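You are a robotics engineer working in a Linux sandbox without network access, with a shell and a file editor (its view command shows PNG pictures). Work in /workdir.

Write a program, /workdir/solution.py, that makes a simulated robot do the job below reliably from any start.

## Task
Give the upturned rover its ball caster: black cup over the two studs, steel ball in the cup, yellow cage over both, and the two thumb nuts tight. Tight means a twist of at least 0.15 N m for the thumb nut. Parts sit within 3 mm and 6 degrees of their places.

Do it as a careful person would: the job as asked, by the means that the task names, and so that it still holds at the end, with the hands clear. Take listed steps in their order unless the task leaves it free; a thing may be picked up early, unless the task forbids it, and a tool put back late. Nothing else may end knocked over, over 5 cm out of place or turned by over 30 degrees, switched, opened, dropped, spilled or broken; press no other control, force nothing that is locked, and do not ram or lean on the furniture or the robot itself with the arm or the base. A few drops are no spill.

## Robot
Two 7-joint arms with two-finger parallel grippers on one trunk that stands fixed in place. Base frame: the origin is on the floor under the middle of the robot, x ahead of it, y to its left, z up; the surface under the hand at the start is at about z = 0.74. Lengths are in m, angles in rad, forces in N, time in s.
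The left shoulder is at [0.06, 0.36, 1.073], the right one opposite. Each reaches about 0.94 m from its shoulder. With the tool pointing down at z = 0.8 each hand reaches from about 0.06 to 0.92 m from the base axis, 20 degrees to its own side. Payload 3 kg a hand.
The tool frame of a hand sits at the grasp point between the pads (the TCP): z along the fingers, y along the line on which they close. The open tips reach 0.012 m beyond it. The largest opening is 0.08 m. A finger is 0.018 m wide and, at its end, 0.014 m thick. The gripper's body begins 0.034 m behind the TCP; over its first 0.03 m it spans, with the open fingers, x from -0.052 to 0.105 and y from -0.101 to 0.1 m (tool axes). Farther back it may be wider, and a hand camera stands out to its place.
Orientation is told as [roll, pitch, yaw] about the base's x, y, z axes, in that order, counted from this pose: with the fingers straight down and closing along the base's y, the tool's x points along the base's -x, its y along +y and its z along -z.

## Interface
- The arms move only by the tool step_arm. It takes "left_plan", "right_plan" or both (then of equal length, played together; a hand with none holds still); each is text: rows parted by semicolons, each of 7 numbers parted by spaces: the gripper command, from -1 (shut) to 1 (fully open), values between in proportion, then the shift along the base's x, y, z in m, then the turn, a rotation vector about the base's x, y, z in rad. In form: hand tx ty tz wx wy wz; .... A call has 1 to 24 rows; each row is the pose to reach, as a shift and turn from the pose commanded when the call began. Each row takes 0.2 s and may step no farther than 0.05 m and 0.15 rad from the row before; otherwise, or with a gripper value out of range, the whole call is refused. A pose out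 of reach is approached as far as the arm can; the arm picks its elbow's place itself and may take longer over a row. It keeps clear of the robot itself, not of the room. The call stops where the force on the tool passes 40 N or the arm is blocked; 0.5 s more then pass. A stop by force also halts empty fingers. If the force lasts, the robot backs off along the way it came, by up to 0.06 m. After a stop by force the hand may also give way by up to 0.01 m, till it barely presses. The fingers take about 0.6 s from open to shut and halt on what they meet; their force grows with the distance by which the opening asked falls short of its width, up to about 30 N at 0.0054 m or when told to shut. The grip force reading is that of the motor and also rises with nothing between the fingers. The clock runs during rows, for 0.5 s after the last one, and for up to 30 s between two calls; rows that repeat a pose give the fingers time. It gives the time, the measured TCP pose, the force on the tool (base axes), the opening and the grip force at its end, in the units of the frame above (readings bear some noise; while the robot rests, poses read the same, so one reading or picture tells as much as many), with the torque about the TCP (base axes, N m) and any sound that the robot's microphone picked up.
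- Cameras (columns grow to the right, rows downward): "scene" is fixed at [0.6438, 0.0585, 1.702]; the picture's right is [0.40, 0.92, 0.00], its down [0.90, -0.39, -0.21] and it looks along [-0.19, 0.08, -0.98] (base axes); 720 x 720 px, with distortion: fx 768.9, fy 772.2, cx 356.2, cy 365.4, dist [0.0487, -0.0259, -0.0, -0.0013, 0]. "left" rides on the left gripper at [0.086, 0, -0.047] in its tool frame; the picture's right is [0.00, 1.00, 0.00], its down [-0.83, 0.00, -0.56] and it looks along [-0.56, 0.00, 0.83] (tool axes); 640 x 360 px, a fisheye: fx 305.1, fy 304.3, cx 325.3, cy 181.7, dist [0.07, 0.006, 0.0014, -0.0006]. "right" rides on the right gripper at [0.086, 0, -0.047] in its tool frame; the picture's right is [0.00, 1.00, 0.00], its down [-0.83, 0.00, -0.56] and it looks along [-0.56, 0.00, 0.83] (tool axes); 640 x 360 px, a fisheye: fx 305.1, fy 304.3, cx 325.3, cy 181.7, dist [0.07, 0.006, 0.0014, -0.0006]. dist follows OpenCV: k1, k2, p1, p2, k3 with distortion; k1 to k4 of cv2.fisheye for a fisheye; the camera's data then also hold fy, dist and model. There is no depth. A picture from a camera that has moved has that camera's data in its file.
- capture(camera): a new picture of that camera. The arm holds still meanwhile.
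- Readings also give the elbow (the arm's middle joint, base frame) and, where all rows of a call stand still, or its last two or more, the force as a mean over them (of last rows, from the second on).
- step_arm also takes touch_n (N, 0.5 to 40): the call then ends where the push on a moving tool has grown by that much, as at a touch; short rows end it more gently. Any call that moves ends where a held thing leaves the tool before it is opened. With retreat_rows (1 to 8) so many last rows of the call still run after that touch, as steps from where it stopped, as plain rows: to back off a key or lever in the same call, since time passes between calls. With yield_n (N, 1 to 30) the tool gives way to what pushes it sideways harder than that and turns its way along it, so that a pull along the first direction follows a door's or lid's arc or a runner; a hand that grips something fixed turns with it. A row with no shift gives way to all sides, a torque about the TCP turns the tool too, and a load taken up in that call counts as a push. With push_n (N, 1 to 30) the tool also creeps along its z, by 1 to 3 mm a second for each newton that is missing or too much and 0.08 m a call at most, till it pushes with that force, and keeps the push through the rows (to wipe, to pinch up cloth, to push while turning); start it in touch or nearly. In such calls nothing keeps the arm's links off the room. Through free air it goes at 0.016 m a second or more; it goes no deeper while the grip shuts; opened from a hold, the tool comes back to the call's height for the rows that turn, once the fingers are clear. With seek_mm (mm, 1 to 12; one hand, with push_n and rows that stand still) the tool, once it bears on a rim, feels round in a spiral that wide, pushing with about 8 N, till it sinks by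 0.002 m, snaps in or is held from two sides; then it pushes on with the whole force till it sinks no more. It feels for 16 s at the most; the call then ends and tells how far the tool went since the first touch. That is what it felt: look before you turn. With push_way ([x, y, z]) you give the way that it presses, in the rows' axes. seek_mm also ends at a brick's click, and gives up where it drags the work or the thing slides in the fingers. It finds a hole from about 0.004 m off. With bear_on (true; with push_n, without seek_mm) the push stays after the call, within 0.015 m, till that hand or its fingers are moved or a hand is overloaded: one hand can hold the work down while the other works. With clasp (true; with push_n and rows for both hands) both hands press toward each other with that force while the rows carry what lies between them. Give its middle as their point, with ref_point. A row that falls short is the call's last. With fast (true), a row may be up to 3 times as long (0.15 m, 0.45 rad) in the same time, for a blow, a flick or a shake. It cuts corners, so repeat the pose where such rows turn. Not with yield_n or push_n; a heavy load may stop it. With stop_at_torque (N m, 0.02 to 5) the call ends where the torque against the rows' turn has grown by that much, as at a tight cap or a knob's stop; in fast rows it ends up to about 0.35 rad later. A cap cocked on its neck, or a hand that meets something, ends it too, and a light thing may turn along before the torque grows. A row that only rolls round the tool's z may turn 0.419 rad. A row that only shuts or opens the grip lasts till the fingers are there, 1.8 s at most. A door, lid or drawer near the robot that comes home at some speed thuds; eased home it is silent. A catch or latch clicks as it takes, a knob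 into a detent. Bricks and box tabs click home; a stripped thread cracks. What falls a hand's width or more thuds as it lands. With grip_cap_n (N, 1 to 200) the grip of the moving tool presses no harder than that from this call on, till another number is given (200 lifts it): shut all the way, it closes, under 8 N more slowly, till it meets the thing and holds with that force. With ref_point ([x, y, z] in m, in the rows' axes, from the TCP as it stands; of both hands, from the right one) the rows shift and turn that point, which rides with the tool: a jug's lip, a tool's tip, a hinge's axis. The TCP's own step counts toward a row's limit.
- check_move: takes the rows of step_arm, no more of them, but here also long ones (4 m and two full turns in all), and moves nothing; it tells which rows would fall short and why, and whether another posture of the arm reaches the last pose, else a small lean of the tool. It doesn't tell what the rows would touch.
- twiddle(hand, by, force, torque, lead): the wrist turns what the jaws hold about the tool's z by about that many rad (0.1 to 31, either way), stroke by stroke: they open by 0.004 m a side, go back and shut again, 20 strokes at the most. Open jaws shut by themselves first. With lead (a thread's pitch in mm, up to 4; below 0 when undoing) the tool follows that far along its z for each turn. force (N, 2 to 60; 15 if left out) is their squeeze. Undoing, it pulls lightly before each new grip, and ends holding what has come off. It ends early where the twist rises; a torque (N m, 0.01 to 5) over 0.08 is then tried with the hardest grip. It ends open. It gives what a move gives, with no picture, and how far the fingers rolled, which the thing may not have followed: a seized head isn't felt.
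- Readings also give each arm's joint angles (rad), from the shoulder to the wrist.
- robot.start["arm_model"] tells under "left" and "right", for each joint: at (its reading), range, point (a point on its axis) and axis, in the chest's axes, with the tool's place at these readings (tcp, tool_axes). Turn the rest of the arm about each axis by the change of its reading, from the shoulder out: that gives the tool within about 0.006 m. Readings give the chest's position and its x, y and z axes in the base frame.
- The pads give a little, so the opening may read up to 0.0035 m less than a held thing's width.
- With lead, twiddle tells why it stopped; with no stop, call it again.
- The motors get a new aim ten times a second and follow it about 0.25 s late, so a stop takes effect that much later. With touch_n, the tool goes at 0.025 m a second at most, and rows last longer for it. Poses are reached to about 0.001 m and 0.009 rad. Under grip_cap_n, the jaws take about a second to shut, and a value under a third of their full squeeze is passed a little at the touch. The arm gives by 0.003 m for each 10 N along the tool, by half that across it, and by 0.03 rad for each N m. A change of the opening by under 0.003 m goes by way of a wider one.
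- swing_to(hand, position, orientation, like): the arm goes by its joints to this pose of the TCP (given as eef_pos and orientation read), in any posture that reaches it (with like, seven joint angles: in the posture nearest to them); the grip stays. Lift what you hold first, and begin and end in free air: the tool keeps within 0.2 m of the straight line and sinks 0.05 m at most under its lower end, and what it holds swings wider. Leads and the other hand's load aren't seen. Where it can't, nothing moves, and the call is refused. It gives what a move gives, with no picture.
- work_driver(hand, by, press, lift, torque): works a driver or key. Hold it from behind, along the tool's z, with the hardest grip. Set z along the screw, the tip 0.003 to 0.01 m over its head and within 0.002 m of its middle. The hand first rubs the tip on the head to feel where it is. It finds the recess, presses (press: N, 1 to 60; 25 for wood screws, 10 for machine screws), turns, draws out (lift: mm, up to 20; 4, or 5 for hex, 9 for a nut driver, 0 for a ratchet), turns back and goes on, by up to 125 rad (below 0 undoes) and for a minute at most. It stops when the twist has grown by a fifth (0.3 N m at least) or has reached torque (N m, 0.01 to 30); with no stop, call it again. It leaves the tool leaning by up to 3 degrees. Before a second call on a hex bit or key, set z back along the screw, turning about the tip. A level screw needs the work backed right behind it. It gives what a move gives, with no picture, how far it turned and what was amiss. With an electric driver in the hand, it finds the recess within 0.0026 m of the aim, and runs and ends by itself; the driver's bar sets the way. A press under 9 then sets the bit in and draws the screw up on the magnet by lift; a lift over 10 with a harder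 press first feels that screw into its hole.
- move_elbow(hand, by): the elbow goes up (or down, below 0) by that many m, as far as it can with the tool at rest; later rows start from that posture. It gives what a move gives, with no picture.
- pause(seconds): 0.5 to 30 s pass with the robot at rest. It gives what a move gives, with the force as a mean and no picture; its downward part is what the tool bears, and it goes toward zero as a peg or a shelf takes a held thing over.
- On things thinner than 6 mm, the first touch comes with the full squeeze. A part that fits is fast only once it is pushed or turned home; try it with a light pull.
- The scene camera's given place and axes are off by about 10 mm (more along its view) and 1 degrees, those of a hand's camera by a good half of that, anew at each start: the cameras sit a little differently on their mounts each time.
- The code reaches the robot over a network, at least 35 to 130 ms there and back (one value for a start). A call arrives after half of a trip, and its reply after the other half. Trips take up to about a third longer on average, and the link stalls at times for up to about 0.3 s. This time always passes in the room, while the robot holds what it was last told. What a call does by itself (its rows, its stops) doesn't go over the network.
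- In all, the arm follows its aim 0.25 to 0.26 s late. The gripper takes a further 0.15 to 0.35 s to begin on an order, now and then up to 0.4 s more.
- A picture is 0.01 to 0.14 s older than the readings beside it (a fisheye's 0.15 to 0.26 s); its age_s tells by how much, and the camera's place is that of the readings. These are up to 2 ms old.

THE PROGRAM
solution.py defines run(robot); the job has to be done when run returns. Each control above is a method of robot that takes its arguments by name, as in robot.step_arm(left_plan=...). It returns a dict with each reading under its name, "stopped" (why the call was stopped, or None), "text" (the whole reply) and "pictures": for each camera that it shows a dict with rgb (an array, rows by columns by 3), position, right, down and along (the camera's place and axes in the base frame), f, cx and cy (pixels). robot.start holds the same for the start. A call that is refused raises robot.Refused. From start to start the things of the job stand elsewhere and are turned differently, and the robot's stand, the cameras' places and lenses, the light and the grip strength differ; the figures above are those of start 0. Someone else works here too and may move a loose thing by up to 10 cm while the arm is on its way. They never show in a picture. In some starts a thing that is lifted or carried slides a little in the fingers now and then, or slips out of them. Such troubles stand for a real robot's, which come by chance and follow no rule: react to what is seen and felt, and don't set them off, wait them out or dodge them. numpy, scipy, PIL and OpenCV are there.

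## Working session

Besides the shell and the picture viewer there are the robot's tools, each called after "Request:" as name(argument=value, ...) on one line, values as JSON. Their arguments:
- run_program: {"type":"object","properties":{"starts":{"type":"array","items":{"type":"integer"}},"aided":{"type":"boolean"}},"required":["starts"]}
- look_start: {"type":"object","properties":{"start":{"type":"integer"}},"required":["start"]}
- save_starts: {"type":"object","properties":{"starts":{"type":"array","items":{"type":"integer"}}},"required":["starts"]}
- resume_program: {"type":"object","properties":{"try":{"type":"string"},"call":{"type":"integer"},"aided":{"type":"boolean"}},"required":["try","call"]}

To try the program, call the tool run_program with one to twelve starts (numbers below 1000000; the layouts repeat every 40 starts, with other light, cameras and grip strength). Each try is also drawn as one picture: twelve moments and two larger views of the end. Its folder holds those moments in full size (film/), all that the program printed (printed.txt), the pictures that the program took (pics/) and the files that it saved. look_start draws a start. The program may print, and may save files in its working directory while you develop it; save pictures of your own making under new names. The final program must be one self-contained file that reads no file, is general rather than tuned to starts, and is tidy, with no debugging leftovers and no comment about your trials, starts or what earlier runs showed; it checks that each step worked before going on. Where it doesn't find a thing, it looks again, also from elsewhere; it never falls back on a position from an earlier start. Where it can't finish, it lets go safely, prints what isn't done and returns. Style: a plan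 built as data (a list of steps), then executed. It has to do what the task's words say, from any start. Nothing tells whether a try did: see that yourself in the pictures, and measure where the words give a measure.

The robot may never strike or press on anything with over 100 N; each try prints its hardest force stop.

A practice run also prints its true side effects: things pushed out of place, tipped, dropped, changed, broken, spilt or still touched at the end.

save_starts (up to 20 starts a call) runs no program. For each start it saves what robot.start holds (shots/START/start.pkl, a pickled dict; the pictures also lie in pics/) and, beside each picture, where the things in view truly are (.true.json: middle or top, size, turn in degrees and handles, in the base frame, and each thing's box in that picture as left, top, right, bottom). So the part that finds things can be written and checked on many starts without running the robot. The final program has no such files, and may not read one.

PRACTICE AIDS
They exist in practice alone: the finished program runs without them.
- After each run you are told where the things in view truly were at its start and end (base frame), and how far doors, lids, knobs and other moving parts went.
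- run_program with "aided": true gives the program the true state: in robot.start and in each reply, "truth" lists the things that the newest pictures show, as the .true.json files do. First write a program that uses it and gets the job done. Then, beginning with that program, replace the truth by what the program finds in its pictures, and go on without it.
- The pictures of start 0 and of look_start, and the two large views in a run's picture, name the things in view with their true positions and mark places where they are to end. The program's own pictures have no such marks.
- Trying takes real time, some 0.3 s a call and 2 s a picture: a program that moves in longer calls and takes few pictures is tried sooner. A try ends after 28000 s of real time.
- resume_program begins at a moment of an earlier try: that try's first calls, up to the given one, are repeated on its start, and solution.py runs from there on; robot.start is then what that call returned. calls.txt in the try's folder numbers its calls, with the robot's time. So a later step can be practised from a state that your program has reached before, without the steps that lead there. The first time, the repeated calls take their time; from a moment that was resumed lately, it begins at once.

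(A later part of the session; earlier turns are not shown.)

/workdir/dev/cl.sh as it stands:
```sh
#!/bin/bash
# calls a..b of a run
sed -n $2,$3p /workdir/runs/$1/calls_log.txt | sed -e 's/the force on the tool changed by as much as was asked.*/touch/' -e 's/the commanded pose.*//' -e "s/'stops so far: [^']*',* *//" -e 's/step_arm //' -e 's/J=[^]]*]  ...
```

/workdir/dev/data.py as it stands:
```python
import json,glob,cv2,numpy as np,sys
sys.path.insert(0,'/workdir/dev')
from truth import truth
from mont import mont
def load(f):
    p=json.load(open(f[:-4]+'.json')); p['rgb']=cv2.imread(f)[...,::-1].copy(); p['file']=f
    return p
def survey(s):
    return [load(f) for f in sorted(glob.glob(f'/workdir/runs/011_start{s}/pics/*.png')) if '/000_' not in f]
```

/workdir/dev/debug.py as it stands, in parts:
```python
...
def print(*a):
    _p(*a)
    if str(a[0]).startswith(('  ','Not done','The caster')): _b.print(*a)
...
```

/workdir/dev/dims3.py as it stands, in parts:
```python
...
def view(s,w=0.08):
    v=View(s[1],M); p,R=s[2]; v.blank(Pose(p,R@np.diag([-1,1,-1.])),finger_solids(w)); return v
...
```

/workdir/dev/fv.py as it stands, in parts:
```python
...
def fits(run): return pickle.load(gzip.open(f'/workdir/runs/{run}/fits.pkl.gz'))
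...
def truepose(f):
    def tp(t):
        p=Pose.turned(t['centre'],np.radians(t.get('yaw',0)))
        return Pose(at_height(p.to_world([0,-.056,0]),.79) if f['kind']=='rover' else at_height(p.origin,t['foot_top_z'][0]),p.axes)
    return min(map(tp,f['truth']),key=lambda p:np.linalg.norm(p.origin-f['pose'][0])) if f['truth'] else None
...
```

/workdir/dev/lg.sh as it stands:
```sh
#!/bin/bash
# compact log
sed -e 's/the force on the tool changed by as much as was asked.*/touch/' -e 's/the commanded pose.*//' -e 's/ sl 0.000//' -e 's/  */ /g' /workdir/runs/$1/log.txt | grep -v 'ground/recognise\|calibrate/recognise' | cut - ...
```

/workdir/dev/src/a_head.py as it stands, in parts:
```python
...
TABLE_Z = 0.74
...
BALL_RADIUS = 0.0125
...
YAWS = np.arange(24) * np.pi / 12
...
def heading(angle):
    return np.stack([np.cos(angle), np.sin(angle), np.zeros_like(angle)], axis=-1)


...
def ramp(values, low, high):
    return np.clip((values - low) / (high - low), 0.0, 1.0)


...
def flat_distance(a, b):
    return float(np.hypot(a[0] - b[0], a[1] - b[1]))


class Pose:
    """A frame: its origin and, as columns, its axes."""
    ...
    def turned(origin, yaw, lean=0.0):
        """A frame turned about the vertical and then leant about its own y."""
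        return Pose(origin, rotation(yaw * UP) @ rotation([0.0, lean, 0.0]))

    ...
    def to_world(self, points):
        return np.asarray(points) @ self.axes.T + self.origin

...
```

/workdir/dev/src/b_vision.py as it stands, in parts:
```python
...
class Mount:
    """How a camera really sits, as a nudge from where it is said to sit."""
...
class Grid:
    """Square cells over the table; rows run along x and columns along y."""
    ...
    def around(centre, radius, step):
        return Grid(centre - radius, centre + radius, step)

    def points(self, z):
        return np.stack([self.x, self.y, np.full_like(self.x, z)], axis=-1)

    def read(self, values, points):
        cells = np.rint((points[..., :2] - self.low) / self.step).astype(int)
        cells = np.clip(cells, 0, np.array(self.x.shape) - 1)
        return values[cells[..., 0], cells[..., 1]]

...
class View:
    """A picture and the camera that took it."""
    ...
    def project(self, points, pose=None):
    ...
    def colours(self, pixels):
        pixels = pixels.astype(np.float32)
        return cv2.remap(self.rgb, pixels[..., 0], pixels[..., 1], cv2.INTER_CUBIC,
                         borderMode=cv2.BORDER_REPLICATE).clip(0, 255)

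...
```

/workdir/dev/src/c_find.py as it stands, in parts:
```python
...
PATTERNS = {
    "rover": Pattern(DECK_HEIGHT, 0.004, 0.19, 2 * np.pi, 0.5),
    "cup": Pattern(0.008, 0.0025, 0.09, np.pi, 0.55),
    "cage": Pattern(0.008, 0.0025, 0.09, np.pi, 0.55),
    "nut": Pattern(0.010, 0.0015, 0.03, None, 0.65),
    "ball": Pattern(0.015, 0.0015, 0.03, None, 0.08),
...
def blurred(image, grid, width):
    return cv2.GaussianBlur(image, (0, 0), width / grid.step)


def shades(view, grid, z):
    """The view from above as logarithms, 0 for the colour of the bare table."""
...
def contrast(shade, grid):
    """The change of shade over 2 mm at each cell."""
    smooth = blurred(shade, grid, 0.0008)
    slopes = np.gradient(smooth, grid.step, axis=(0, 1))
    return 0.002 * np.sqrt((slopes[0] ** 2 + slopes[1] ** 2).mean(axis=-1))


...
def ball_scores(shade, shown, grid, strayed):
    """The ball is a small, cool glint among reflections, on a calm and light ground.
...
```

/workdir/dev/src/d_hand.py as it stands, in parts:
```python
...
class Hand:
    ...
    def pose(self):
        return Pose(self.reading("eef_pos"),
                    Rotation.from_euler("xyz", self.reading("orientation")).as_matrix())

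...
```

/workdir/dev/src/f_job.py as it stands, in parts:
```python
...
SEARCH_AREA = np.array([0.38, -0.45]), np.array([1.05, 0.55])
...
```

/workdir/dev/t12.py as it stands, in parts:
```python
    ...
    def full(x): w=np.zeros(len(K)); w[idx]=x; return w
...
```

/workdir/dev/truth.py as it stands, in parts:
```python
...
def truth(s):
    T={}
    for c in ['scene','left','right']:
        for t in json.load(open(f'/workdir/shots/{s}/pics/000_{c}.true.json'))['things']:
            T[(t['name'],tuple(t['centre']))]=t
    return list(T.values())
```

```bash
cd /workdir/dev; cat fv.py load.py build.sh ed.py; ls /tmp/ballset.pkl; python -c "import sklearn; print(sklearn.__version__)"; python -c "
import pickle
D=pickle.load(open('/tmp/ballset.pkl','rb'))
import collections
print(collections.Counter(d[0].split('_')[-1] for d in D))"
```

```text
from load import *
import gzip
def fits(run): return pickle.load(gzip.open(f'/workdir/runs/{run}/fits.pkl.gz'))
def getview(run,v):
    tag,pos,err,bits=v
    cam={'l':'left','r':'right','s':'scene'}[tag[-1]]
    L=sorted(f for f in glob.glob(f'/workdir/runs/{run}/pics/*_{cam}.json') )
    d=[np.linalg.norm(np.array(json.load(open(f))['position'])-pos) for f in L]
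    best=(0,load(L[int(np.argmin(d))][:-5]+'.png'))
    m=Mount(); m.error=err.copy(); m.calibrated=True
    V=View(best[1],m); V.usable=np.unpackbits(bits)[:V.usable.size].reshape(V.usable.shape)
    return V
def case(run,f):
    views=[getview(run,v) for v in f['views']]
    if f["who"]=="calibrate":
        for v in views[1:]: v.mount=views[0].mount
    return Thing(f['kind'],Pose(*f['pose'])),views,[Thing(k,Pose(o,a)) for k,o,a in f['others']]
def truepose(f):
    def tp(t):
        p=Pose.turned(t['centre'],np.radians(t.get('yaw',0)))
        return Pose(at_height(p.to_world([0,-.056,0]),.79) if f['kind']=='rover' else at_height(p.origin,t['foot_top_z'][0]),p.axes)
    return min(map(tp,f['truth']),key=lambda p:np.linalg.norm(p.origin-f['pose'][0])) if f['truth'] else None
def crop(view,thing,others=(),half=60,scale=4,over=True):
    im=draw(view,[thing] if over else [],others,scale)
    c=view.project(thing.position+0.01*UP)*scale
    M=np.float32([[1,0,half*scale-c[0]],[0,1,half*scale-c[1]]])
    return cv2.warpAffine(im,M,(2*half*scale,2*half*scale))
import sys,glob
sys.path.insert(0,'/workdir/dev')
from data import *
import pickle,time
for f in sorted(glob.glob('/workdir/dev/src/*.py')): exec(compile(open(f).read(),f,'exec'))
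np.set_printoptions(precision=4,suppress=True,linewidth=200)
def draw(view,things,others=(),scale=2,reach=2):
    im=cv2.resize(view.rgb[...,::-1].astype(np.uint8),None,fx=scale,fy=scale,interpolation=cv2.INTER_CUBIC)
    im[cv2.resize(view.usable,None,fx=scale,fy=scale,interpolation=cv2.INTER_NEAREST)==0]//=2
    for t in things:
        eye=view.pose.origin; m=outlines_of(t.kind,t.pose.to_local(eye)); X=t.pose.to_world(m.points)
        u=view.project(X); ok=view.shows(u)&in_sight(X,eye,[t,*others])
        e=find_edges(t,view,others,reach)
        for q in u[ok]: cv2.circle(im,tuple(np.rint((q+.5)*scale-.5).astype(int).tolist()),1,(0,0,255),-1)
        for q in e.pixels: im[int(round((q[1]+.5)*scale-.5)),int(round((q[0]+.5)*scale-.5))]=(0,255,0)
    return im
#!/bin/bash
cd /workdir
cat dev/src/*.py > solution.py
[ "$1" = final ] || cat dev/debug.py >> solution.py
python3 -c "import ast;ast.parse(open('solution.py').read())" && wc -l solution.py
def sub(fn,old,new):
    s=open('/workdir/dev/src/'+fn).read()
    assert s.count(old)==1,(fn,old,s.count(old))
    open('/workdir/dev/src/'+fn,'w').write(s.replace(old,new))
def between(fn,a,b,new):
    s=open('/workdir/dev/src/'+fn).read()
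    i=s.index(a); j=s.index(b,i)
    open('/workdir/dev/src/'+fn,'w').write(s[:i]+new+s[j:])
A,B,C,D,E,F='a_head.py','b_vision.py','c_find.py','d_hand.py','e_choose.py','f_job.py'
/tmp/ballset.pkl
Counter({'left.png': 707, 'right.png': 644, 'scene.png': 221})Traceback (most recent call last):
  File "<string>", line 1, in <module>
    import sklearn; print(sklearn.__version__)
    ^^^^^^^^^^^^^^
ModuleNotFoundError: No module named 'sklearn'
```

```bash
cd /workdir/dev; cat > t23.py <<'EOF'
from fv import *
import sys
from multiprocessing import Pool
cv2.setNumThreads(1)
def maps(view,low,high):
    pat=PATTERNS['ball']; grid=Grid(low-pat.radius,high+pat.radius,pat.step)
    shade,shown=shades(view,grid,TABLE_Z+pat.height)
    half=int(pat.radius/grid.step); x,y=np.mgrid[-half:half+1,-half:half+1]*grid.step; radius=np.hypot(x,y)
    def mean(image,inner,outer,side=True):
        ring=((inner<=radius)&(radius<outer)&side).astype(np.float32)
        return cv2.filter2D(image.astype(np.float32),-1,ring/ring.sum())
    red,green,blue=np.moveaxis(shade,-1,0)
    con=contrast(shade,grid)
    busy=ramp(con,0.05,0.15)
    painted=ramp(np.maximum(abs(red-green),red-blue),0.2,0.4)
    painted2=ramp(np.ptp(shade,axis=-1),0.35,0.7)
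    cool=blurred(blue+0.7*(blue-red),grid,0.0015)
    ground=cv2.medianBlur(np.uint8(100+50*cool.clip(-2,3)),2*half+1)/50.0-2
    glint=cv2.dilate(cool,grid.disc(0.009))-ground
    grey=blurred(shade.mean(axis=-1),grid,0.0008)
    gx,gy=np.gradient(grey,grid.step); gx*=0.002; gy*=0.002
    a,b,c=(mean(q,0,0.012) for q in (gx*gx,gy*gy,gx*gy))
    lam=np.sqrt(np.maximum(0,(a+b)/2-np.sqrt(((a-b)/2)**2+c*c)))
    lamb=np.sqrt((a+b)/2+np.sqrt(((a-b)/2)**2+c*c))
    sides=[x*w[0]+y*w[1]>0 for w in heading(YAWS[::3])]
    M=dict(busy=mean(busy,0,0.011),ring=mean(busy,0.017,0.022),calm=np.min([mean(busy,0.017,0.022,s) for s in sides],axis=0),
           glint=glint,paint=mean(painted,0,0.011),paint2=mean(painted2,0,0.011),rpaint=mean(painted,0.017,0.022),rpaint2=mean(painted2,0.017,0.022),ground=ground,lam=lam,lamb=lamb,
           con=mean(con,0,0.011),rcon=mean(con,0.017,0.022),inner=mean(grey,0,0.011),outer=mean(grey,0.017,0.022),
           hi=cv2.dilate(grey,grid.disc(0.009)),lo=cv2.erode(grey,grid.disc(0.009)))
    M['old']=ball_scores(shade,shown,grid,False)[0]
    ok=(mean(shown,0,0.02)>0.98)&(grid.x>low[0])&(grid.x<high[0])&(grid.y>low[1])&(grid.y<high[1])
    return grid,M,ok
def first(M):
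    return M['busy']*np.minimum(1,M['lam']/0.04)-M['ring']-M['paint2']-ramp(-M['outer'],0.7,1.1)
def likeness_parts(view,centres):
    toward=view.pose.origin-centres.mean(axis=0); pixel=np.linalg.norm(toward)/view.lens['f']; toward/=np.linalg.norm(toward)
    across=np.cross(toward,[1.,1.,0.]); across/=np.linalg.norm(across); axes=np.array([across,np.cross(toward,across),toward])
    def shade(o): return np.log(view.colours(view.project(centres[:,None]+o))+12.0)
    rim=heading(np.arange(40)*np.pi/20)@axes
    inside,outside,beyond=(shade((BALL_RADIUS+k*pixel)*rim) for k in (-1,1,3))
    edge=abs(outside-inside).mean(axis=2)-abs(beyond-outside).mean(axis=2)
    disc=np.mgrid[-8:9,-8:9].reshape(2,-1).T/8.0; disc=disc[np.linalg.norm(disc,axis=1)<0.97]
    facing=np.sqrt(1-(disc**2).sum(axis=1)); normals=np.column_stack([disc,facing])@axes
    rise=2*facing*normals[:,2]-toward[2]; ground,room=rise<-0.1,rise>0.05
    mir=shade(BALL_RADIUS*normals); mir-=np.median(mir[:,ground],axis=1,keepdims=True)
    odd,bright=ramp(abs(mir).max(axis=2),0.1,0.3),ramp(mir.min(axis=2),0.15,0.5)
    return dict(edge=np.clip(edge/0.1,-1,1).mean(axis=1),oddroom=odd[:,room].mean(1),brightroom=bright[:,room].mean(1),oddground=odd[:,ground].mean(1),brightground=bright[:,ground].mean(1),pixel=np.full(len(centres),pixel))
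def one(d):
    f,ball,s=d; v=View(load(f),Mount())
    grid,M,ok=maps(v,*SEARCH_AREA); sc=np.where(ok,first(M),-9); out=[]
    vis=bool(grid.read(ok,ball[None])[0])
    while sc.max()>-0.1 and len(out)<10:
        c=np.unravel_index(sc.argmax(),sc.shape); span=np.hypot(grid.x-grid.x[c],grid.y-grid.y[c])
        p=np.array([grid.x[c],grid.y[c],TABLE_Z+0.015]); F={k:float(m[c]) for k,m in M.items()}; F['first']=float(sc[c])
        F['old']=float(M['old'][span<0.008].max())
        C=Grid.around(p,0.008,0.001).points(p[2]).reshape(-1,3); P=likeness_parts(v,C)
        L=P['edge']+0.27*P['oddroom']+0.4*P['brightroom']-0.18*P['oddground']-1.5*P['brightground']; i=L.argmax()
        F.update({k:float(q[i]) for k,q in P.items()}); F['like']=float(L[i]); F['p']=C[i]; F['p0']=p; F['err']=flat_distance(C[i],ball); F['rank']=len(out)
        out.append(F); sc[span<0.0225]=-9
    return dict(f=f,ball=ball,s=s,vis=vis,c=out,range=float(np.linalg.norm(v.pose.origin-ball)))
if __name__=='__main__':
    D=pickle.load(open('/tmp/ballset.pkl','rb')); t=time.time()
    with Pool(2) as P: R=P.map(one,D[::int(sys.argv[1])],8)
    pickle.dump(R,open('/tmp/ballfeat.pkl','wb')); print(time.time()-t)
EOF
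OMP_NUM_THREADS=1 python t23.py 1
```

```text
Still running in the background as job /tmp/bash_jobs.1000/7d2388cee540 (pid 11184)./workdir/dev/t23.py:24: RuntimeWarning: invalid value encountered in sqrt
  lamb=np.sqrt((a+b)/2+np.sqrt(((a-b)/2)**2+c*c))
/workdir/dev/t23.py:24: RuntimeWarning: invalid value encountered in sqrt
  lamb=np.sqrt((a+b)/2+np.sqrt(((a-b)/2)**2+c*c))
```

```bash
cd /workdir/dev; ./cl.sh 036_start143 210 228 260; ./lg.sh 036_start143 200 | tail -40
```

```text
#210 t=335.8 {} left rows=8 p=[0.4977, 0.2083, 1.0249] o=[0.004, 0.403, -0.323] F=[0.7, 0.1, -0.3] T=[0.0, 0.0, -0.01] w=0.0463 []
#212 t=338.4 {} left rows=1 p=[0.5059, 0.2103, 1.0227] o=[-0.005, 0.401, -0.328] F=[-1.5, -0.2, 0.0] T=[0.02, -0.03, -0.02] w=0.0463 []
#215 t=341.8 {} left rows=6 p=[0.5369, 0.2819, 0.8784] o=[0.0, -0.002, -0.005] F=[0.0, -0.9, -0.7] T=[0.04, 0.03, 0.03] w=0.0358 []
#216 t=346.2 {'touch_n': 4.0} left rows=19 p=[0.538, 0.2827, 0.7899] o=[0.002, -0.004, -0.005] F=[0.2, 0.4, -0.2] T=[0.02, -0.04, -0.05] w=0.0358 []
#219 t=348.3 {} left rows=1 p=[0.5361, 0.2847, 0.7879] o=[0.0, -0.004, -0.005] F=[-0.8, 0.4, -0.4] T=[0.01, -0.01, 0.03] w=0.0358 []
#220 t=350.8 {'touch_n': 4.0} left rows=8 p=[0.5362, 0.2842, 0.7526] o=[0.0, -0.002, -0.005] F=[-0.3, 1.0, -0.4] T=[0.05, -0.01, -0.01] w=0.0358 ['stopped in row 8 (left hand): the force on the tool passed its limit at 40 N (the readings are from after the sto
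#221 t=351.5 {} left rows=1 p=[0.5359, 0.2843, 0.7545] o=[0.0, -0.004, -0.005] F=[-0.1, -0.7, 0.2] T=[-0.02, 0.02, 0.0] w=0.0358 []
#222 t=352.7 {} left rows=1 p=[0.5358, 0.2843, 0.7543] o=[0.0, -0.004, -0.005] F=[0.0, 0.0, -0.2] T=[0.0, -0.01, 0.01] w=0.0251 []
#223 t=353.5 {} left rows=1 p=[0.5354, 0.2843, 0.7667] o=[0.0, -0.004, -0.003] F=[0.2, 0.3, -0.6] T=[0.02, 0.01, 0.02] w=0.0251 []
#224 t=354.9 {} left rows=4 p=[0.534, 0.2829, 0.8809] o=[0.0, -0.002, -0.003] F=[-0.3, 1.0, -0.6] T=[-0.06, 0.03, 0.0] w=0.0251 []
#225 t=356.3 {} left rows=4 p=[0.6058, 0.1757, 0.8794] o=[0.0, 0.002, -0.264] F=[0.2, 0.2, -0.4] T=[-0.05, 0.0, 0.03] w=0.0251 []
#226 t=360.9 {'touch_n': 3.0} left rows=20 p=[0.6061, 0.1761, 0.7827] o=[0.0, 0.0, -0.264] F=[-0.9, -0.9, -0.5] T=[0.0, 0.01, -0.02] w=0.0251 []
#227 t=362.1 {'touch_n': 3.0} left rows=3 p=[0.6071, 0.1767, 0.769] o=[0.0, 0.0, -0.264] F=[-0.1, -0.2, -0.3] T=[-0.01, 0.02, 0.0] w=0.0251 []
#228 t=364.0 {'touch_n': 3.0} left rows=11 p=[0.606, 0.1772, 0.7593] o=[0.0, 0.0, -0.264] F=[0.8, -0.6, 0.4] T=[0.0, 0.0, 0.03] w=0.0251 ["stopped in row 7 (left hand): touch
 #421 t=725.5 ['stops so far: 1, the hardest at 40 N']
 #422 t=727.1 ['stops so far: 1, the hardest at 40 N']
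 #423 t=730.8 ['stops so far: 1, the hardest at 40 N']
 #424 t=732.3 ['stops so far: 1, the hardest at 40 N']
 #425 t=736.0 ['stops so far: 1, the hardest at 40 N']
 #426 t=737.6 ['stops so far: 1, the hardest at 40 N']
 #427 t=740.8 ['stops so far: 1, the hardest at 40 N']
 #428 t=742.4 ['stops so far: 1, the hardest at 40 N']
 #429 t=745.8 ['stops so far: 1, the hardest at 40 N']
 #430 t=747.4 ['stops so far: 1, the hardest at 40 N']
 #431 t=751.2 ['stops so far: 1, the hardest at 40 N']
 #432 t=752.8 ['stops so far: 1, the hardest at 40 N']
 #433 t=756.2 ['stops so far: 1, the hardest at 40 N']
 #434 t=757.9 ['stops so far: 1, the hardest at 40 N', 'stopped in row 5 (left hand): the torque grew by the amount asked; 
 #435 t=760.7 ['stops so far: 1, the hardest at 40 N']
 #436 t=761.7 ['stops so far: 1, the hardest at 40 N']
 #437 t=762.5 ['stops so far: 1, the hardest at 40 N']
 #438 t=763.3 ['stops so far: 1, the hardest at 40 N']
 #439 t=764.2 ['stops so far: 1, the hardest at 40 N']
 #440 t=765.0 ['stops so far: 1, the hardest at 40 N']
 #441 t=765.9 ['stops so far: 1, the hardest at 40 N']
 #442 t=766.6 ['stops so far: 1, the hardest at 40 N']
 #443 t=768.0 ['stops so far: 1, the hardest at 40 N']
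 #444 t=769.0 ['stops so far: 1, the hardest at 40 N']
 #445 t=769.8 ['stops so far: 1, the hardest at 40 N']
 #446 t=770.8 ['stops so far: 1, the hardest at 40 N']
 #447 t=773.5 ['stops so far: 1, the hardest at 40 N', "stopped in row 10 (left hand): touch
 #448 t=774.5 ['stops so far: 1, the hardest at 40 N']
 the second nut holds against 0.43 N m, 0.0 mm above the cage
== #448 t=774.5
let go
 #449 t=775.6 ['stops so far: 1, the hardest at 40 N']
 #450 t=776.7 ['stops so far: 1, the hardest at 40 N']
== #450 t=776.7
leave the rover where it stood
== #450 t=776.7
take the hands away
 #451 t=781.7 ['stops so far: 1, the hardest at 40 N']
The caster is fitted and both nuts are tight.
end 451 781.7
```

```bash
cd /workdir/dev; grep -v "stops so far: 1, the hardest at 40 N'\]$" ../runs/036_start143/log.txt | grep -n -B12 -A6 "passed its limit" | cut -c1-420; python - <<'EOF'
from load import *
for t in truth(143%40): print(t['name'],t['centre'],t.get('foot_top_z'))
EOF
grep -l "passed its limit" ../runs/0[23]*/calls_log.txt | while read f; do echo $f; grep "passed its limit" $f | cut -c1-250; done
```

```text
80-      fit trim_rover/rover_in rover ['306r'] sup 0.84 at [ 0.7298 -0.0933  0.79  ] yaw 1.358 sl 0.000 moved [-0.6 -0.4 -0. ]
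81-     #201 t=319.9 ["stopped in row 13 (right hand): the force on the tool changed by as much as was asked; the commanded pose now lies on the row's line, as far along as the tool got"]
82-      fit trim_rover/rover_in rover ['323r'] sup 0.74 at [ 0.7298 -0.0932  0.79  ] yaw 1.357 sl 0.000 moved [-0.   0.1 -0. ]
83-      fit install/shows_in_place cage ['323r'] sup 0.84 at [ 0.7297 -0.0932  0.7961] yaw 1.358 sl 0.003 moved [-0.1 -0.   0. ]
84-== #205 t=323.4
85-put the first nut on its stud
86-      fit recognise/recognise nut ['327r'] sup 0.92 at [0.5349 0.2834 0.7408] yaw -0.000 sl 0.000 moved [ 0.1  0.3 -1.7]
87-      fit recognise/recognise nut ['327r'] sup 0.93 at [0.5962 0.3779 0.7408] yaw 0.000 sl 0.000 moved [ 1.7  2.1 -1.7]
88-    grasp #208 nut left cost 5.6 crowd 1.8 yaw -0.00 lean -0.00 direct False
89-      fit recognise/recognise nut ['339l'] sup 0.86 at [0.5926 0.3755 0.7417] yaw 0.000 sl 0.000 moved [ 0.4  0.1 -0.8]
90-    set down at [0.6059 0.177  0.7565]
91-      fit fetch/pick nut ['327r', '347l'] sup 0.71 at [0.5348 0.284  0.739 ] yaw 0.000 sl 0.000 moved [-0.1  0.6 -1.8]
92:     #220 t=350.8 ['stops so far: 1, the hardest at 40 N', 'stopped in row 8 (left hand): the force on the tool passed its limit at 40 N (the readings are from after the stop); the commanded pose is now the measured one']
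93-     #228 t=364.0 ['stops so far: 1, the hardest at 40 N', "stopped in row 7 (left hand): the force on the tool changed by as much as was asked; the commanded pose now lies on the row's line, as far along as the tool got"]
94-      fit recognise/recognise nut ['375r'] sup 0.95 at [0.606  0.178  0.7419] yaw -0.259 sl 0.000 moved [ 0.2  0.  -0.6]
95-      fit recognise/recognise nut ['375r'] sup 0.88 at [0.5947 0.3787 0.7411] yaw 0.000 sl 0.000 moved [ 1.   2.5 -1.4]
96-    grasp #234 nut right cost 0.3 crowd 0.2 yaw 1.57 lean -0.00 direct True
97-      fit fetch/pick nut ['375r', '383r'] sup 0.87 at [0.6044 0.1764 0.7451] yaw -0.259 sl 0.000 moved [-1.6 -1.6  3.1]
98-      fit measure_grip/fit_in_hand nut ['394r'] sup 0.54 at [ 0.7159 -0.1428  0.8682] yaw 1.356 sl 0.002 moved [0.2 0.1 0.3]
upturned rover [0.675, -0.081, 0.787] [0.74, 0.835]
caster cup [0.759, 0.35, 0.752] [0.74, 0.764]
steel ball [0.756, 0.162, 0.753] [0.74, 0.765]
caster cage [0.666, 0.32, 0.763] [0.745, 0.781]
thumb nut [0.592, 0.374, 0.751] [0.745, 0.758]
thumb nut [0.534, 0.284, 0.746] [0.74, 0.753]
caster parts board [0.64, 0.26, 0.745] [0.74, 0.75]
memory stick [0.784, 0.434, 0.744] [0.74, 0.748]
fifteen-hole beam [0.828, 0.334, 0.749] [0.744, 0.754]
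forty-tooth gear [0.83, 0.179, 0.747] [0.744, 0.75]
eleven-hole beam [0.856, 0.34, 0.749] [0.744, 0.754]
beams tray [0.87, 0.34, 0.76] [0.74, 0.78]
twenty-four-tooth gear [0.83, 0.12, 0.747] [0.744, 0.75]
programming lead plug [0.782, 0.669, 0.968] [0.964, 0.972]
thirteen-hole beam [0.884, 0.349, 0.749] [0.744, 0.754]
../runs/025_start25/calls_log.txt
#329 t=591.1 step_arm {'touch_n': 3.0} left rows=4 p=[0.6195, -0.0861, 0.8273] o=[0.0, 0.0, -1.503] F=[-0.5, -0.1, 0.2] T=[0.01, 0.0, -0.02] w=0.0125 ['stops so far: 1, the hardest at 40 N', 'stopped in row 4 (left hand): the force on the tool passed
../runs/025_start29/calls_log.txt
#328 t=580.9 step_arm {'touch_n': 3.0} left rows=4 p=[0.606, -0.0614, 0.8271] o=[0.0, -0.005, -1.726] F=[-1.1, 0.0, 1.7] T=[-0.01, 0.04, 0.0] w=0.0122 ['stops so far: 1, the hardest at 40 N', 'stopped in row 4 (left hand): the force on the tool passe
../runs/025_start30/calls_log.txt
#223 t=368.8 step_arm {'touch_n': 3.0} right rows=4 p=[0.6933, -0.1526, 0.8273] o=[0.0, 0.0, 1.712] F=[-0.5, -0.6, 0.9] T=[0.0, 0.05, 0.03] w=0.0125 ['stops so far: 1, the hardest at 40 N', 'stopped in row 4 (right hand): the force on the tool passed
../runs/036_start143/calls_log.txt
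#220 t=350.8 step_arm {'touch_n': 4.0} left rows=8 p=[0.5362, 0.2842, 0.7526] o=[0.0, -0.002, -0.005] F=[-0.3, 1.0, -0.4] T=[0.05, -0.01, -0.01] w=0.0358 J=[0.033, 0.496, 0.094, 2.407, -0.188, 0.244, 0.293] E=[0.284, 0.3409, 1.3116] ['stops so far: 1
```

```bash
cd /workdir/dev; grep -n "rover\b.*yaw\|holds\|nut$\|^[a-z]" ../runs/036_start142/log.txt | cut -c1-200 | tail -32; grep -n "torque grew" ../runs/036_start142/calls_log.txt | cut -c1-100
```

```text
2:find the rover and the parts
3:      fit calibrate/recognise rover ['011r'] sup 0.82 at [ 0.5952 -0.1648  0.7923] yaw -0.218 sl 0.018 moved [-0.7  0.1  2.3]
4:      fit calibrate/recognise rover ['015r'] sup 0.91 at [ 0.5921 -0.1687  0.7925] yaw -0.218 sl 0.019 moved [-3.7  0.3  2.5]
5:      fit calibrate/recognise rover ['019r'] sup 0.89 at [ 0.5947 -0.163   0.7911] yaw -0.220 sl 0.018 moved [0.2 2.7 1.1]
6:      fit calibrate/recognise rover ['023r'] sup 0.85 at [ 0.591  -0.1618  0.7909] yaw -0.219 sl 0.019 moved [-1.3 -1.   0.9]
7:      fit calibrate/recognise rover ['028r'] sup 0.83 at [ 0.5929 -0.1656  0.7919] yaw -0.216 sl 0.018 moved [-3.3 -2.2  1.9]
8:      fit take_up/calibrate rover ['011r', '015r', '019r', '023r', '028r'] sup 0.78 at [ 0.5899 -0.1658  0.79  ] yaw -0.225 sl 0.000 moved [-2.9 -0.2 -0. ] mount [ 0.0024  0.0001  0.0015  0.0204 -0.
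9:      fit recognise/recognise rover ['031r'] sup 0.79 at [ 0.5902 -0.1661  0.79  ] yaw -0.225 sl 0.000 moved [0.5 0.9 0. ]
11:put the cup over the studs
22:      fit trim_rover/rover_in rover ['077l'] sup 0.89 at [ 0.5885 -0.1663  0.79  ] yaw -0.224 sl 0.000 moved [-1.6 -0.2 -0. ]
24:      fit trim_rover/rover_in rover ['095l'] sup 0.84 at [ 0.5885 -0.166   0.79  ] yaw -0.222 sl 0.000 moved [ 0.   0.3 -0. ]
27:put the ball in the cup
28:      fit fetch/rover_in rover ['098l'] sup 0.61 at [ 0.5896 -0.1624  0.79  ] yaw -0.222 sl 0.000 moved [ 1.1  3.6 -0. ]
31:      fit trim_rover/rover_in rover ['116l'] sup 0.85 at [ 0.5888 -0.1662  0.79  ] yaw -0.224 sl 0.000 moved [ 0.2 -0.2 -0. ]
33:      fit trim_rover/rover_in rover ['133l'] sup 0.88 at [ 0.5887 -0.1661  0.79  ] yaw -0.223 sl 0.000 moved [-0.1  0.1 -0. ]
35:put the cage over both
42:      fit trim_rover/rover_in rover ['157l'] sup 0.88 at [ 0.5883 -0.1663  0.79  ] yaw -0.224 sl 0.000 moved [-0.4 -0.2 -0. ]
46:      fit trim_rover/rover_in rover ['186l'] sup 0.83 at [ 0.5815 -0.1676  0.79  ] yaw -0.279 sl 0.000 moved [-6.8 -1.3 -0. ]
49:put the first nut on its stud
55:      fit trim_rover/rover_in rover ['209l'] sup 0.90 at [ 0.5814 -0.1677  0.79  ] yaw -0.279 sl 0.000 moved [-0.  -0.1 -0. ]
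58:tighten the first nut
59:      fit trim_rover/rover_in rover ['225l'] sup 0.93 at [ 0.5805 -0.1676  0.79  ] yaw -0.284 sl 0.000 moved [-0.9  0.2 -0. ]
62:  the first nut holds against 0.27 N m, 0.0 mm above the cage
64:put the second nut on its stud
69:      fit trim_rover/rover_in rover ['402l'] sup 0.77 at [ 0.5774 -0.1681  0.79  ] yaw -0.296 sl 0.000 moved [-3.1 -0.6 -0. ]
74:tighten the second nut
75:      fit trim_rover/rover_in rover ['435l'] sup 0.84 at [ 0.5773 -0.1644  0.79  ] yaw -0.403 sl 0.000 moved [-0.   3.8 -0. ]
78:  the second nut holds against 0.22 N m, 0.1 mm above the cage
80:let go
82:leave the rover where it stood
84:take the hands away
86:end 348 607.4
218:#218 t=364.4 step_arm {'stop_at_torque': 0.15} left rows=5 p=[0.5292, -0.1543, 0.8162] o=[0.002,
320:#320 t=573.4 step_arm {'stop_at_torque': 0.15} left rows=5 p=[0.6252, -0.185, 0.8165] o=[-0.005,
```

```bash
cd /workdir/dev; sed -n 41,48p ../runs/036_start142/log.txt | cut -c1-260;  sed -n 64,76p ../runs/036_start142/log.txt | cut -c1-260; ./cl.sh 036_start142 103 118 200;  ./cl.sh 036_start142 250 272 200
```

```text
      fit measure_grip/fit_in_hand cage ['157l'] sup 0.98 at [ 0.5871 -0.1663  0.8563] yaw 2.921 sl 0.003 moved [-1.4 -0.   0.5]
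      fit trim_rover/rover_in rover ['157l'] sup 0.88 at [ 0.5883 -0.1663  0.79  ] yaw -0.224 sl 0.000 moved [-0.4 -0.2 -0. ]
     #119 t=169.3 ["stopped in row 5 (left hand): the force on the tool changed by as much as was asked; the commanded pose now lies on the row's line, as far along as the tool got"]
     #120 t=170.8 ["stopped in row 5 (left hand): the force on the tool changed by as much as was asked; the commanded pose now lies on the row's line, as far along as the tool got"]
     #121 t=183.1 ['the left tool went since the first touch: [-0.0091, 0.0003, -0.0007]']
      fit trim_rover/rover_in rover ['186l'] sup 0.83 at [ 0.5815 -0.1676  0.79  ] yaw -0.279 sl 0.000 moved [-6.8 -1.3 -0. ]
      fit install/shows_in_place cage ['186l'] sup 0.89 at [ 0.5806 -0.1669  0.7961] yaw -0.281 sl 0.003 moved [-0.8  0.8 -0. ]
== #125 t=186.8
put the second nut on its stud
      fit recognise/recognise nut ['381l'] sup 0.88 at [0.4927 0.3588 0.7418] yaw 0.000 sl 0.000 moved [-0.2  0.2 -0.7]
    grasp #230 nut left cost 0.4 crowd 0.3 yaw -1.05 lean -0.00 direct True
      fit fetch/pick nut ['381l', '390l'] sup 0.79 at [0.4931 0.3589 0.7396] yaw 0.000 sl 0.000 moved [ 0.4  0.  -2.2]
      fit measure_grip/fit_in_hand nut ['402l'] sup 0.65 at [ 0.63   -0.1814  0.8654] yaw -0.288 sl 0.005 moved [-0.9  0.1  0.7]
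      fit trim_rover/rover_in rover ['402l'] sup 0.77 at [ 0.5774 -0.1681  0.79  ] yaw -0.296 sl 0.000 moved [-3.1 -0.6 -0. ]
     #252 t=414.4 ["stopped in row 6 (left hand): the force on the tool changed by as much as was asked; the commanded pose now lies on the row's line, as far along as the tool got"]
     #253 t=415.9 ["stopped in row 4 (left hand): the force on the tool changed by as much as was asked; the commanded pose now lies on the row's line, as far along as the tool got"]
     #254 t=430.7 ['the left tool went since the first touch: [-0.0019, -0.0013, 0.0]', 'stopped in row 2 (left hand): it sank and bears again, or is held from two sides; the commanded pose is now the measured one']
== #256 t=433.2
tighten the second nut
      fit trim_rover/rover_in rover ['435l'] sup 0.84 at [ 0.5773 -0.1644  0.79  ] yaw -0.403 sl 0.000 moved [-0.   3.8 -0. ]
     #320 t=573.4 ['stopped in row 3 (left hand): the torque grew by the amount asked; the commanded pose is now the measured one']
#103 t=149.6 {'touch_n': 4.0} left rows=8 p=[0.5474, 0.2496, 0.7682] o=[0.004, -0.002, -1.578] F=[0.2, 0.8, 0.3] T=[-0.02, 0.03, 0.0] w=0.0492 []
#104 t=151.3 {} left rows=1 p=[0.5474, 0.2495, 0.7683] o=[0.004, -0.002, -1.578] F=[-0.1, -0.5, 0.6] T=[-0.03, -0.01, 0.05] w=0.0389 []
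#105 t=152.1 {} left rows=1 p=[0.5459, 0.2495, 0.7789] o=[0.004, -0.002, -1.578] F=[-0.8, -0.5, -1.0] T=[-0.01, 0.0, 0.01] w=0.0389 []
#106 t=153.4 {} left rows=3 p=[0.547, 0.2505, 0.8823] o=[0.004, -0.002, -1.578] F=[0.3, -0.1, 0.2] T=[0.01, 0.06, -0.02] w=0.0389 []
#107 t=156.4 {} left rows=12 p=[0.5891, -0.1672, 0.8792] o=[0.004, 0.0, -0.234] F=[0.8, 0.1, -1.1] T=[-0.02, 0.02, 0.0] w=0.0389 []
#110 t=160.0 {'touch_n': 4.0} left rows=8 p=[0.5894, -0.1659, 0.8434] o=[0.002, 0.0, -0.225] F=[-0.2, 0.1, -0.7] T=[0.0, 0.0, -0.02] w=0.0389 []
#112 t=161.9 {} left rows=1 p=[0.5893, -0.1659, 0.8432] o=[0.002, 0.0, -0.227] F=[0.2, -0.4, -0.4] T=[0.0, 0.02, -0.02] w=0.0389 []
#114 t=163.9 {} left rows=1 p=[0.5896, -0.1668, 0.8416] o=[0.004, -0.007, -0.232] F=[-0.1, 0.4, 0.1] T=[0.02, 0.04, 0.03] w=0.0389 []
#116 t=165.8 {} left rows=1 p=[0.5896, -0.1668, 0.8417] o=[0.004, -0.005, -0.232] F=[0.2, -0.2, -0.6] T=[0.0, 0.0, 0.01] w=0.0389 []
#118 t=167.7 {} left rows=1 p=[0.5896, -0.1668, 0.8427] o=[0.004, -0.005, -0.232] F=[-0.7, -0.9, -0.5] T=[0.0, -0.02, 0.01] w=0.0389 []
#251 t=412.6 {} left rows=1 p=[0.629, -0.1829, 0.8324] o=[0.0, -0.002, -0.299] F=[0.5, -0.2, -0.1] T=[-0.01, -0.01, 0.03] w=0.025 []
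#252 t=414.4 {'touch_n': 4.0} left rows=9 p=[0.6288, -0.1837, 0.8261] o=[0.0, 0.0, -0.299] F=[-0.3, 0.2, -0.3] T=[0.03, 0.01, 0.02] w=0.0249 ["stopped in row 6 (left hand): touch
#253 t=415.9 {'touch_n': 8.0} left rows=6 p=[0.6288, -0.1838, 0.8254] o=[0.0, 0.0, -0.299] F=[0.5, 0.8, -0.7] T=[-0.01, 0.04, 0.02] w=0.0249 ["stopped in row 4 (left hand): touch
#254 t=430.7 {'push_n': 8, 'seek_mm': 3} left rows=2 p=[0.6268, -0.1851, 0.8212] o=[0.0, 0.002, -0.298] F=[-0.2, 0.0, -0.2] T=[-0.02, -0.04, 0.0] w=0.0247 ['the left tool went since the first touch: [
#255 t=432.2 {} left rows=1 p=[0.6268, -0.185, 0.8211] o=[0.0, 0.002, -0.298] F=[0.0, -0.1, -0.3] T=[0.03, -0.03, 0.0] w=0.0324 []
#256 t=433.2 {} left rows=2 p=[0.627, -0.1849, 0.8784] o=[0.0, 0.002, -0.298] F=[-0.4, -0.1, -0.6] T=[0.0, 0.02, 0.0] w=0.0324 []
#257 t=434.0 {} left rows=1 p=[0.6274, -0.1828, 0.8796] o=[0.0, 0.0, -0.298] F=[-0.6, -0.7, 0.6] T=[0.01, 0.01, 0.0] w=0.0324 []
#260 t=437.5 {'touch_n': 4.0} left rows=8 p=[0.6262, -0.185, 0.842] o=[0.002, 0.005, -0.401] F=[0.1, -0.3, -0.3] T=[-0.01, 0.01, 0.03] w=0.0324 []
#262 t=439.7 {} left rows=1 p=[0.6252, -0.1843, 0.8416] o=[0.003, -0.002, -0.407] F=[0.5, -0.4, 0.4] T=[0.0, -0.01, -0.02] w=0.0324 []
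#264 t=441.6 {} left rows=1 p=[0.6253, -0.1853, 0.8418] o=[0.003, -0.002, -0.407] F=[-0.5, 0.3, 0.4] T=[0.02, 0.02, 0.03] w=0.0324 []
#266 t=444.3 {'touch_n': 4.0} left rows=5 p=[0.6244, -0.1849, 0.8167] o=[-0.002, -0.003, -0.401] F=[0.5, 0.3, -0.2] T=[-0.01, 0.0, -0.01] w=0.0324 []
#268 t=446.2 {} left rows=1 p=[0.6256, -0.185, 0.817] o=[-0.002, -0.004, -0.4] F=[-0.7, 0.3, 0.1] T=[-0.04, 0.0, -0.02] w=0.0324 []
#270 t=448.6 {} left rows=1 p=[0.6258, -0.1848, 0.817] o=[-0.002, -0.004, -0.401] F=[1.4, -0.3, 0.2] T=[0.0, -0.06, 0.01] w=0.0246 []
#271 t=451.4 {} left rows=6 p=[0.6255, -0.1853, 0.8165] o=[-0.005, 0.002, 0.4] F=[-0.7, 0.6, 0.0] T=[0.03, -0.02, 0.03] w=0.0245 []
#272 t=453.0 {'stop_at_torque': 0.15} left rows=5 p=[0.6258, -0.1841, 0.8162] o=[-0.004, 0.003, -1.209] F=[1.0, 1.9, 0.7] T=[0.03, 0.01, 0.01] w=0.0246 []
```

```bash
cd /workdir/dev; for d in ../runs/03[36]*; do echo "$(basename $d) $(grep -c 'seek_mm' $d/calls_log.txt) $(grep -o 'since the first touch: \[[^]]*\]' $d/calls_log.txt | sed 's/since the first touch: //' | tr '\n' ' ')"; done; sed -n 11,26p ../runs/036_start142/log.txt | cut -c1-330; python - <<'EOF'
from fv import *
for f in fits('036_start142'):
    if f['kind']=='rover' and f['truth']: print(truepose(f).origin,truepose(f).yaw); break
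t=[t for t in truth(22) if 'rover' in t['name']][0]; print(t); p=Pose.turned(t['centre'],np.radians(t.get('yaw',0))); print(p.to_world([0,-.056,0]))
EOF
```

```text
033_start120 0 
033_start121 0 
033_start122 0 
033_start123 0 
033_start124 0 
033_start125 1 [-0.0003, 0.0, -0.0108] 
033_start126 1 [-0.0013, -0.0023, -0.0001] 
033_start127 0 
033_start128 0 
033_start129 0 
033_start130 1 [-0.0043, 0.0002, -0.0008] 
033_start131 4 [0.0, -0.0025, -0.0088] [-0.0011, -0.0009, 0.0] [-0.0026, 0.0048, -0.006] [-0.0011, -0.0051, -0.0052] 
036_start132 1 [-0.0001, 0.0022, -0.006] 
036_start133 0 
036_start134 2 [-0.0008, 0.0018, -0.0178] [0.0011, 0.0008, -0.0061] 
036_start135 1 [0.0004, -0.0016, -0.0177] 
036_start136 1 [-0.0012, -0.0036, -0.001] 
036_start137 1 [-0.0002, 0.0002, -0.0179] 
036_start138 1 [-0.002, 0.0022, -0.0051] 
036_start139 1 [-0.0061, 0.0052, -0.0002] 
036_start140 0 
036_start141 0 
036_start142 2 [-0.0091, 0.0003, -0.0007] [-0.0019, -0.0013, 0.0] 
036_start143 0 
put the cup over the studs
      fit calibrate/recognise cage ['038l'] sup 1.00 at [0.5467 0.249  0.7436] yaw 1.563 sl 0.002 moved [-0.7  0.2  1.1]
      fit calibrate/recognise cage ['042l'] sup 0.81 at [0.548  0.2484 0.7428] yaw 1.563 sl 0.003 moved [ 1.  -0.6  0.3]
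      fit calibrate/recognise cage ['046l'] sup 0.99 at [0.548  0.2493 0.7427] yaw 1.563 sl 0.005 moved [-0.3  0.3  0.2]
      fit calibrate/recognise cage ['050l'] sup 0.82 at [0.5472 0.2494 0.7432] yaw 1.564 sl 0.001 moved [0.9 0.  0.7]
      fit calibrate/recognise cage ['054l'] sup 0.77 at [0.5475 0.2491 0.7431] yaw 1.564 sl 0.004 moved [ 0.2 -0.3  0.6]
      fit take_up/calibrate cage ['038l', '042l', '046l', '050l', '054l'] sup 0.77 at [0.5476 0.2498 0.7445] yaw 1.571 sl 0.000 moved [0.2 0.7 2. ] mount [ 0.0006  0.0001 -0.0011 -0.0032  0.0018 -0.0069]
      fit recognise/recognise cup ['057l'] sup 0.68 at [0.649  0.2695 0.7463] yaw 1.576 sl 0.000 moved [-1.8 -1.6  3.8]
    grasp #40 cup left cost 0.2 crowd 0.0 yaw -1.57 lean 0.00 direct True
      fit fetch/pick cup ['057l', '066l'] sup 0.91 at [0.6494 0.2694 0.7448] yaw 1.575 sl 0.000 moved [ 0.3 -0.1 -1.5]
      fit measure_grip/fit_in_hand cup ['077l'] sup 0.85 at [ 0.5873 -0.1664  0.859 ] yaw 2.911 sl 0.007 moved [-1.   0.2  0.5]
      fit trim_rover/rover_in rover ['077l'] sup 0.89 at [ 0.5885 -0.1663  0.79  ] yaw -0.224 sl 0.000 moved [-1.6 -0.2 -0. ]
     #61 t=91.6 ["stopped in row 17 (left hand): the force on the tool changed by as much as was asked; the commanded pose now lies on the row's line, as far along as the tool got"]
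      fit trim_rover/rover_in rover ['095l'] sup 0.84 at [ 0.5885 -0.166   0.79  ] yaw -0.222 sl 0.000 moved [ 0.   0.3 -0. ]
      fit install/shows_in_place cup ['095l'] sup 0.89 at [ 0.5888 -0.167   0.7894] yaw -0.224 sl 0.005 moved [ 0.2 -1.  -0.6]
== #65 t=95.2
{'name': 'upturned rover', 'centre': [0.602, -0.112, 0.787], 'size': [0.196, 0.172, 0.095], 'yaw': -13.0, 'tilt': 0, 'foot_top_z': [0.74, 0.835], 'box': [410, 12, 624, 215]}
[ 0.5894 -0.1666  0.787 ]
```

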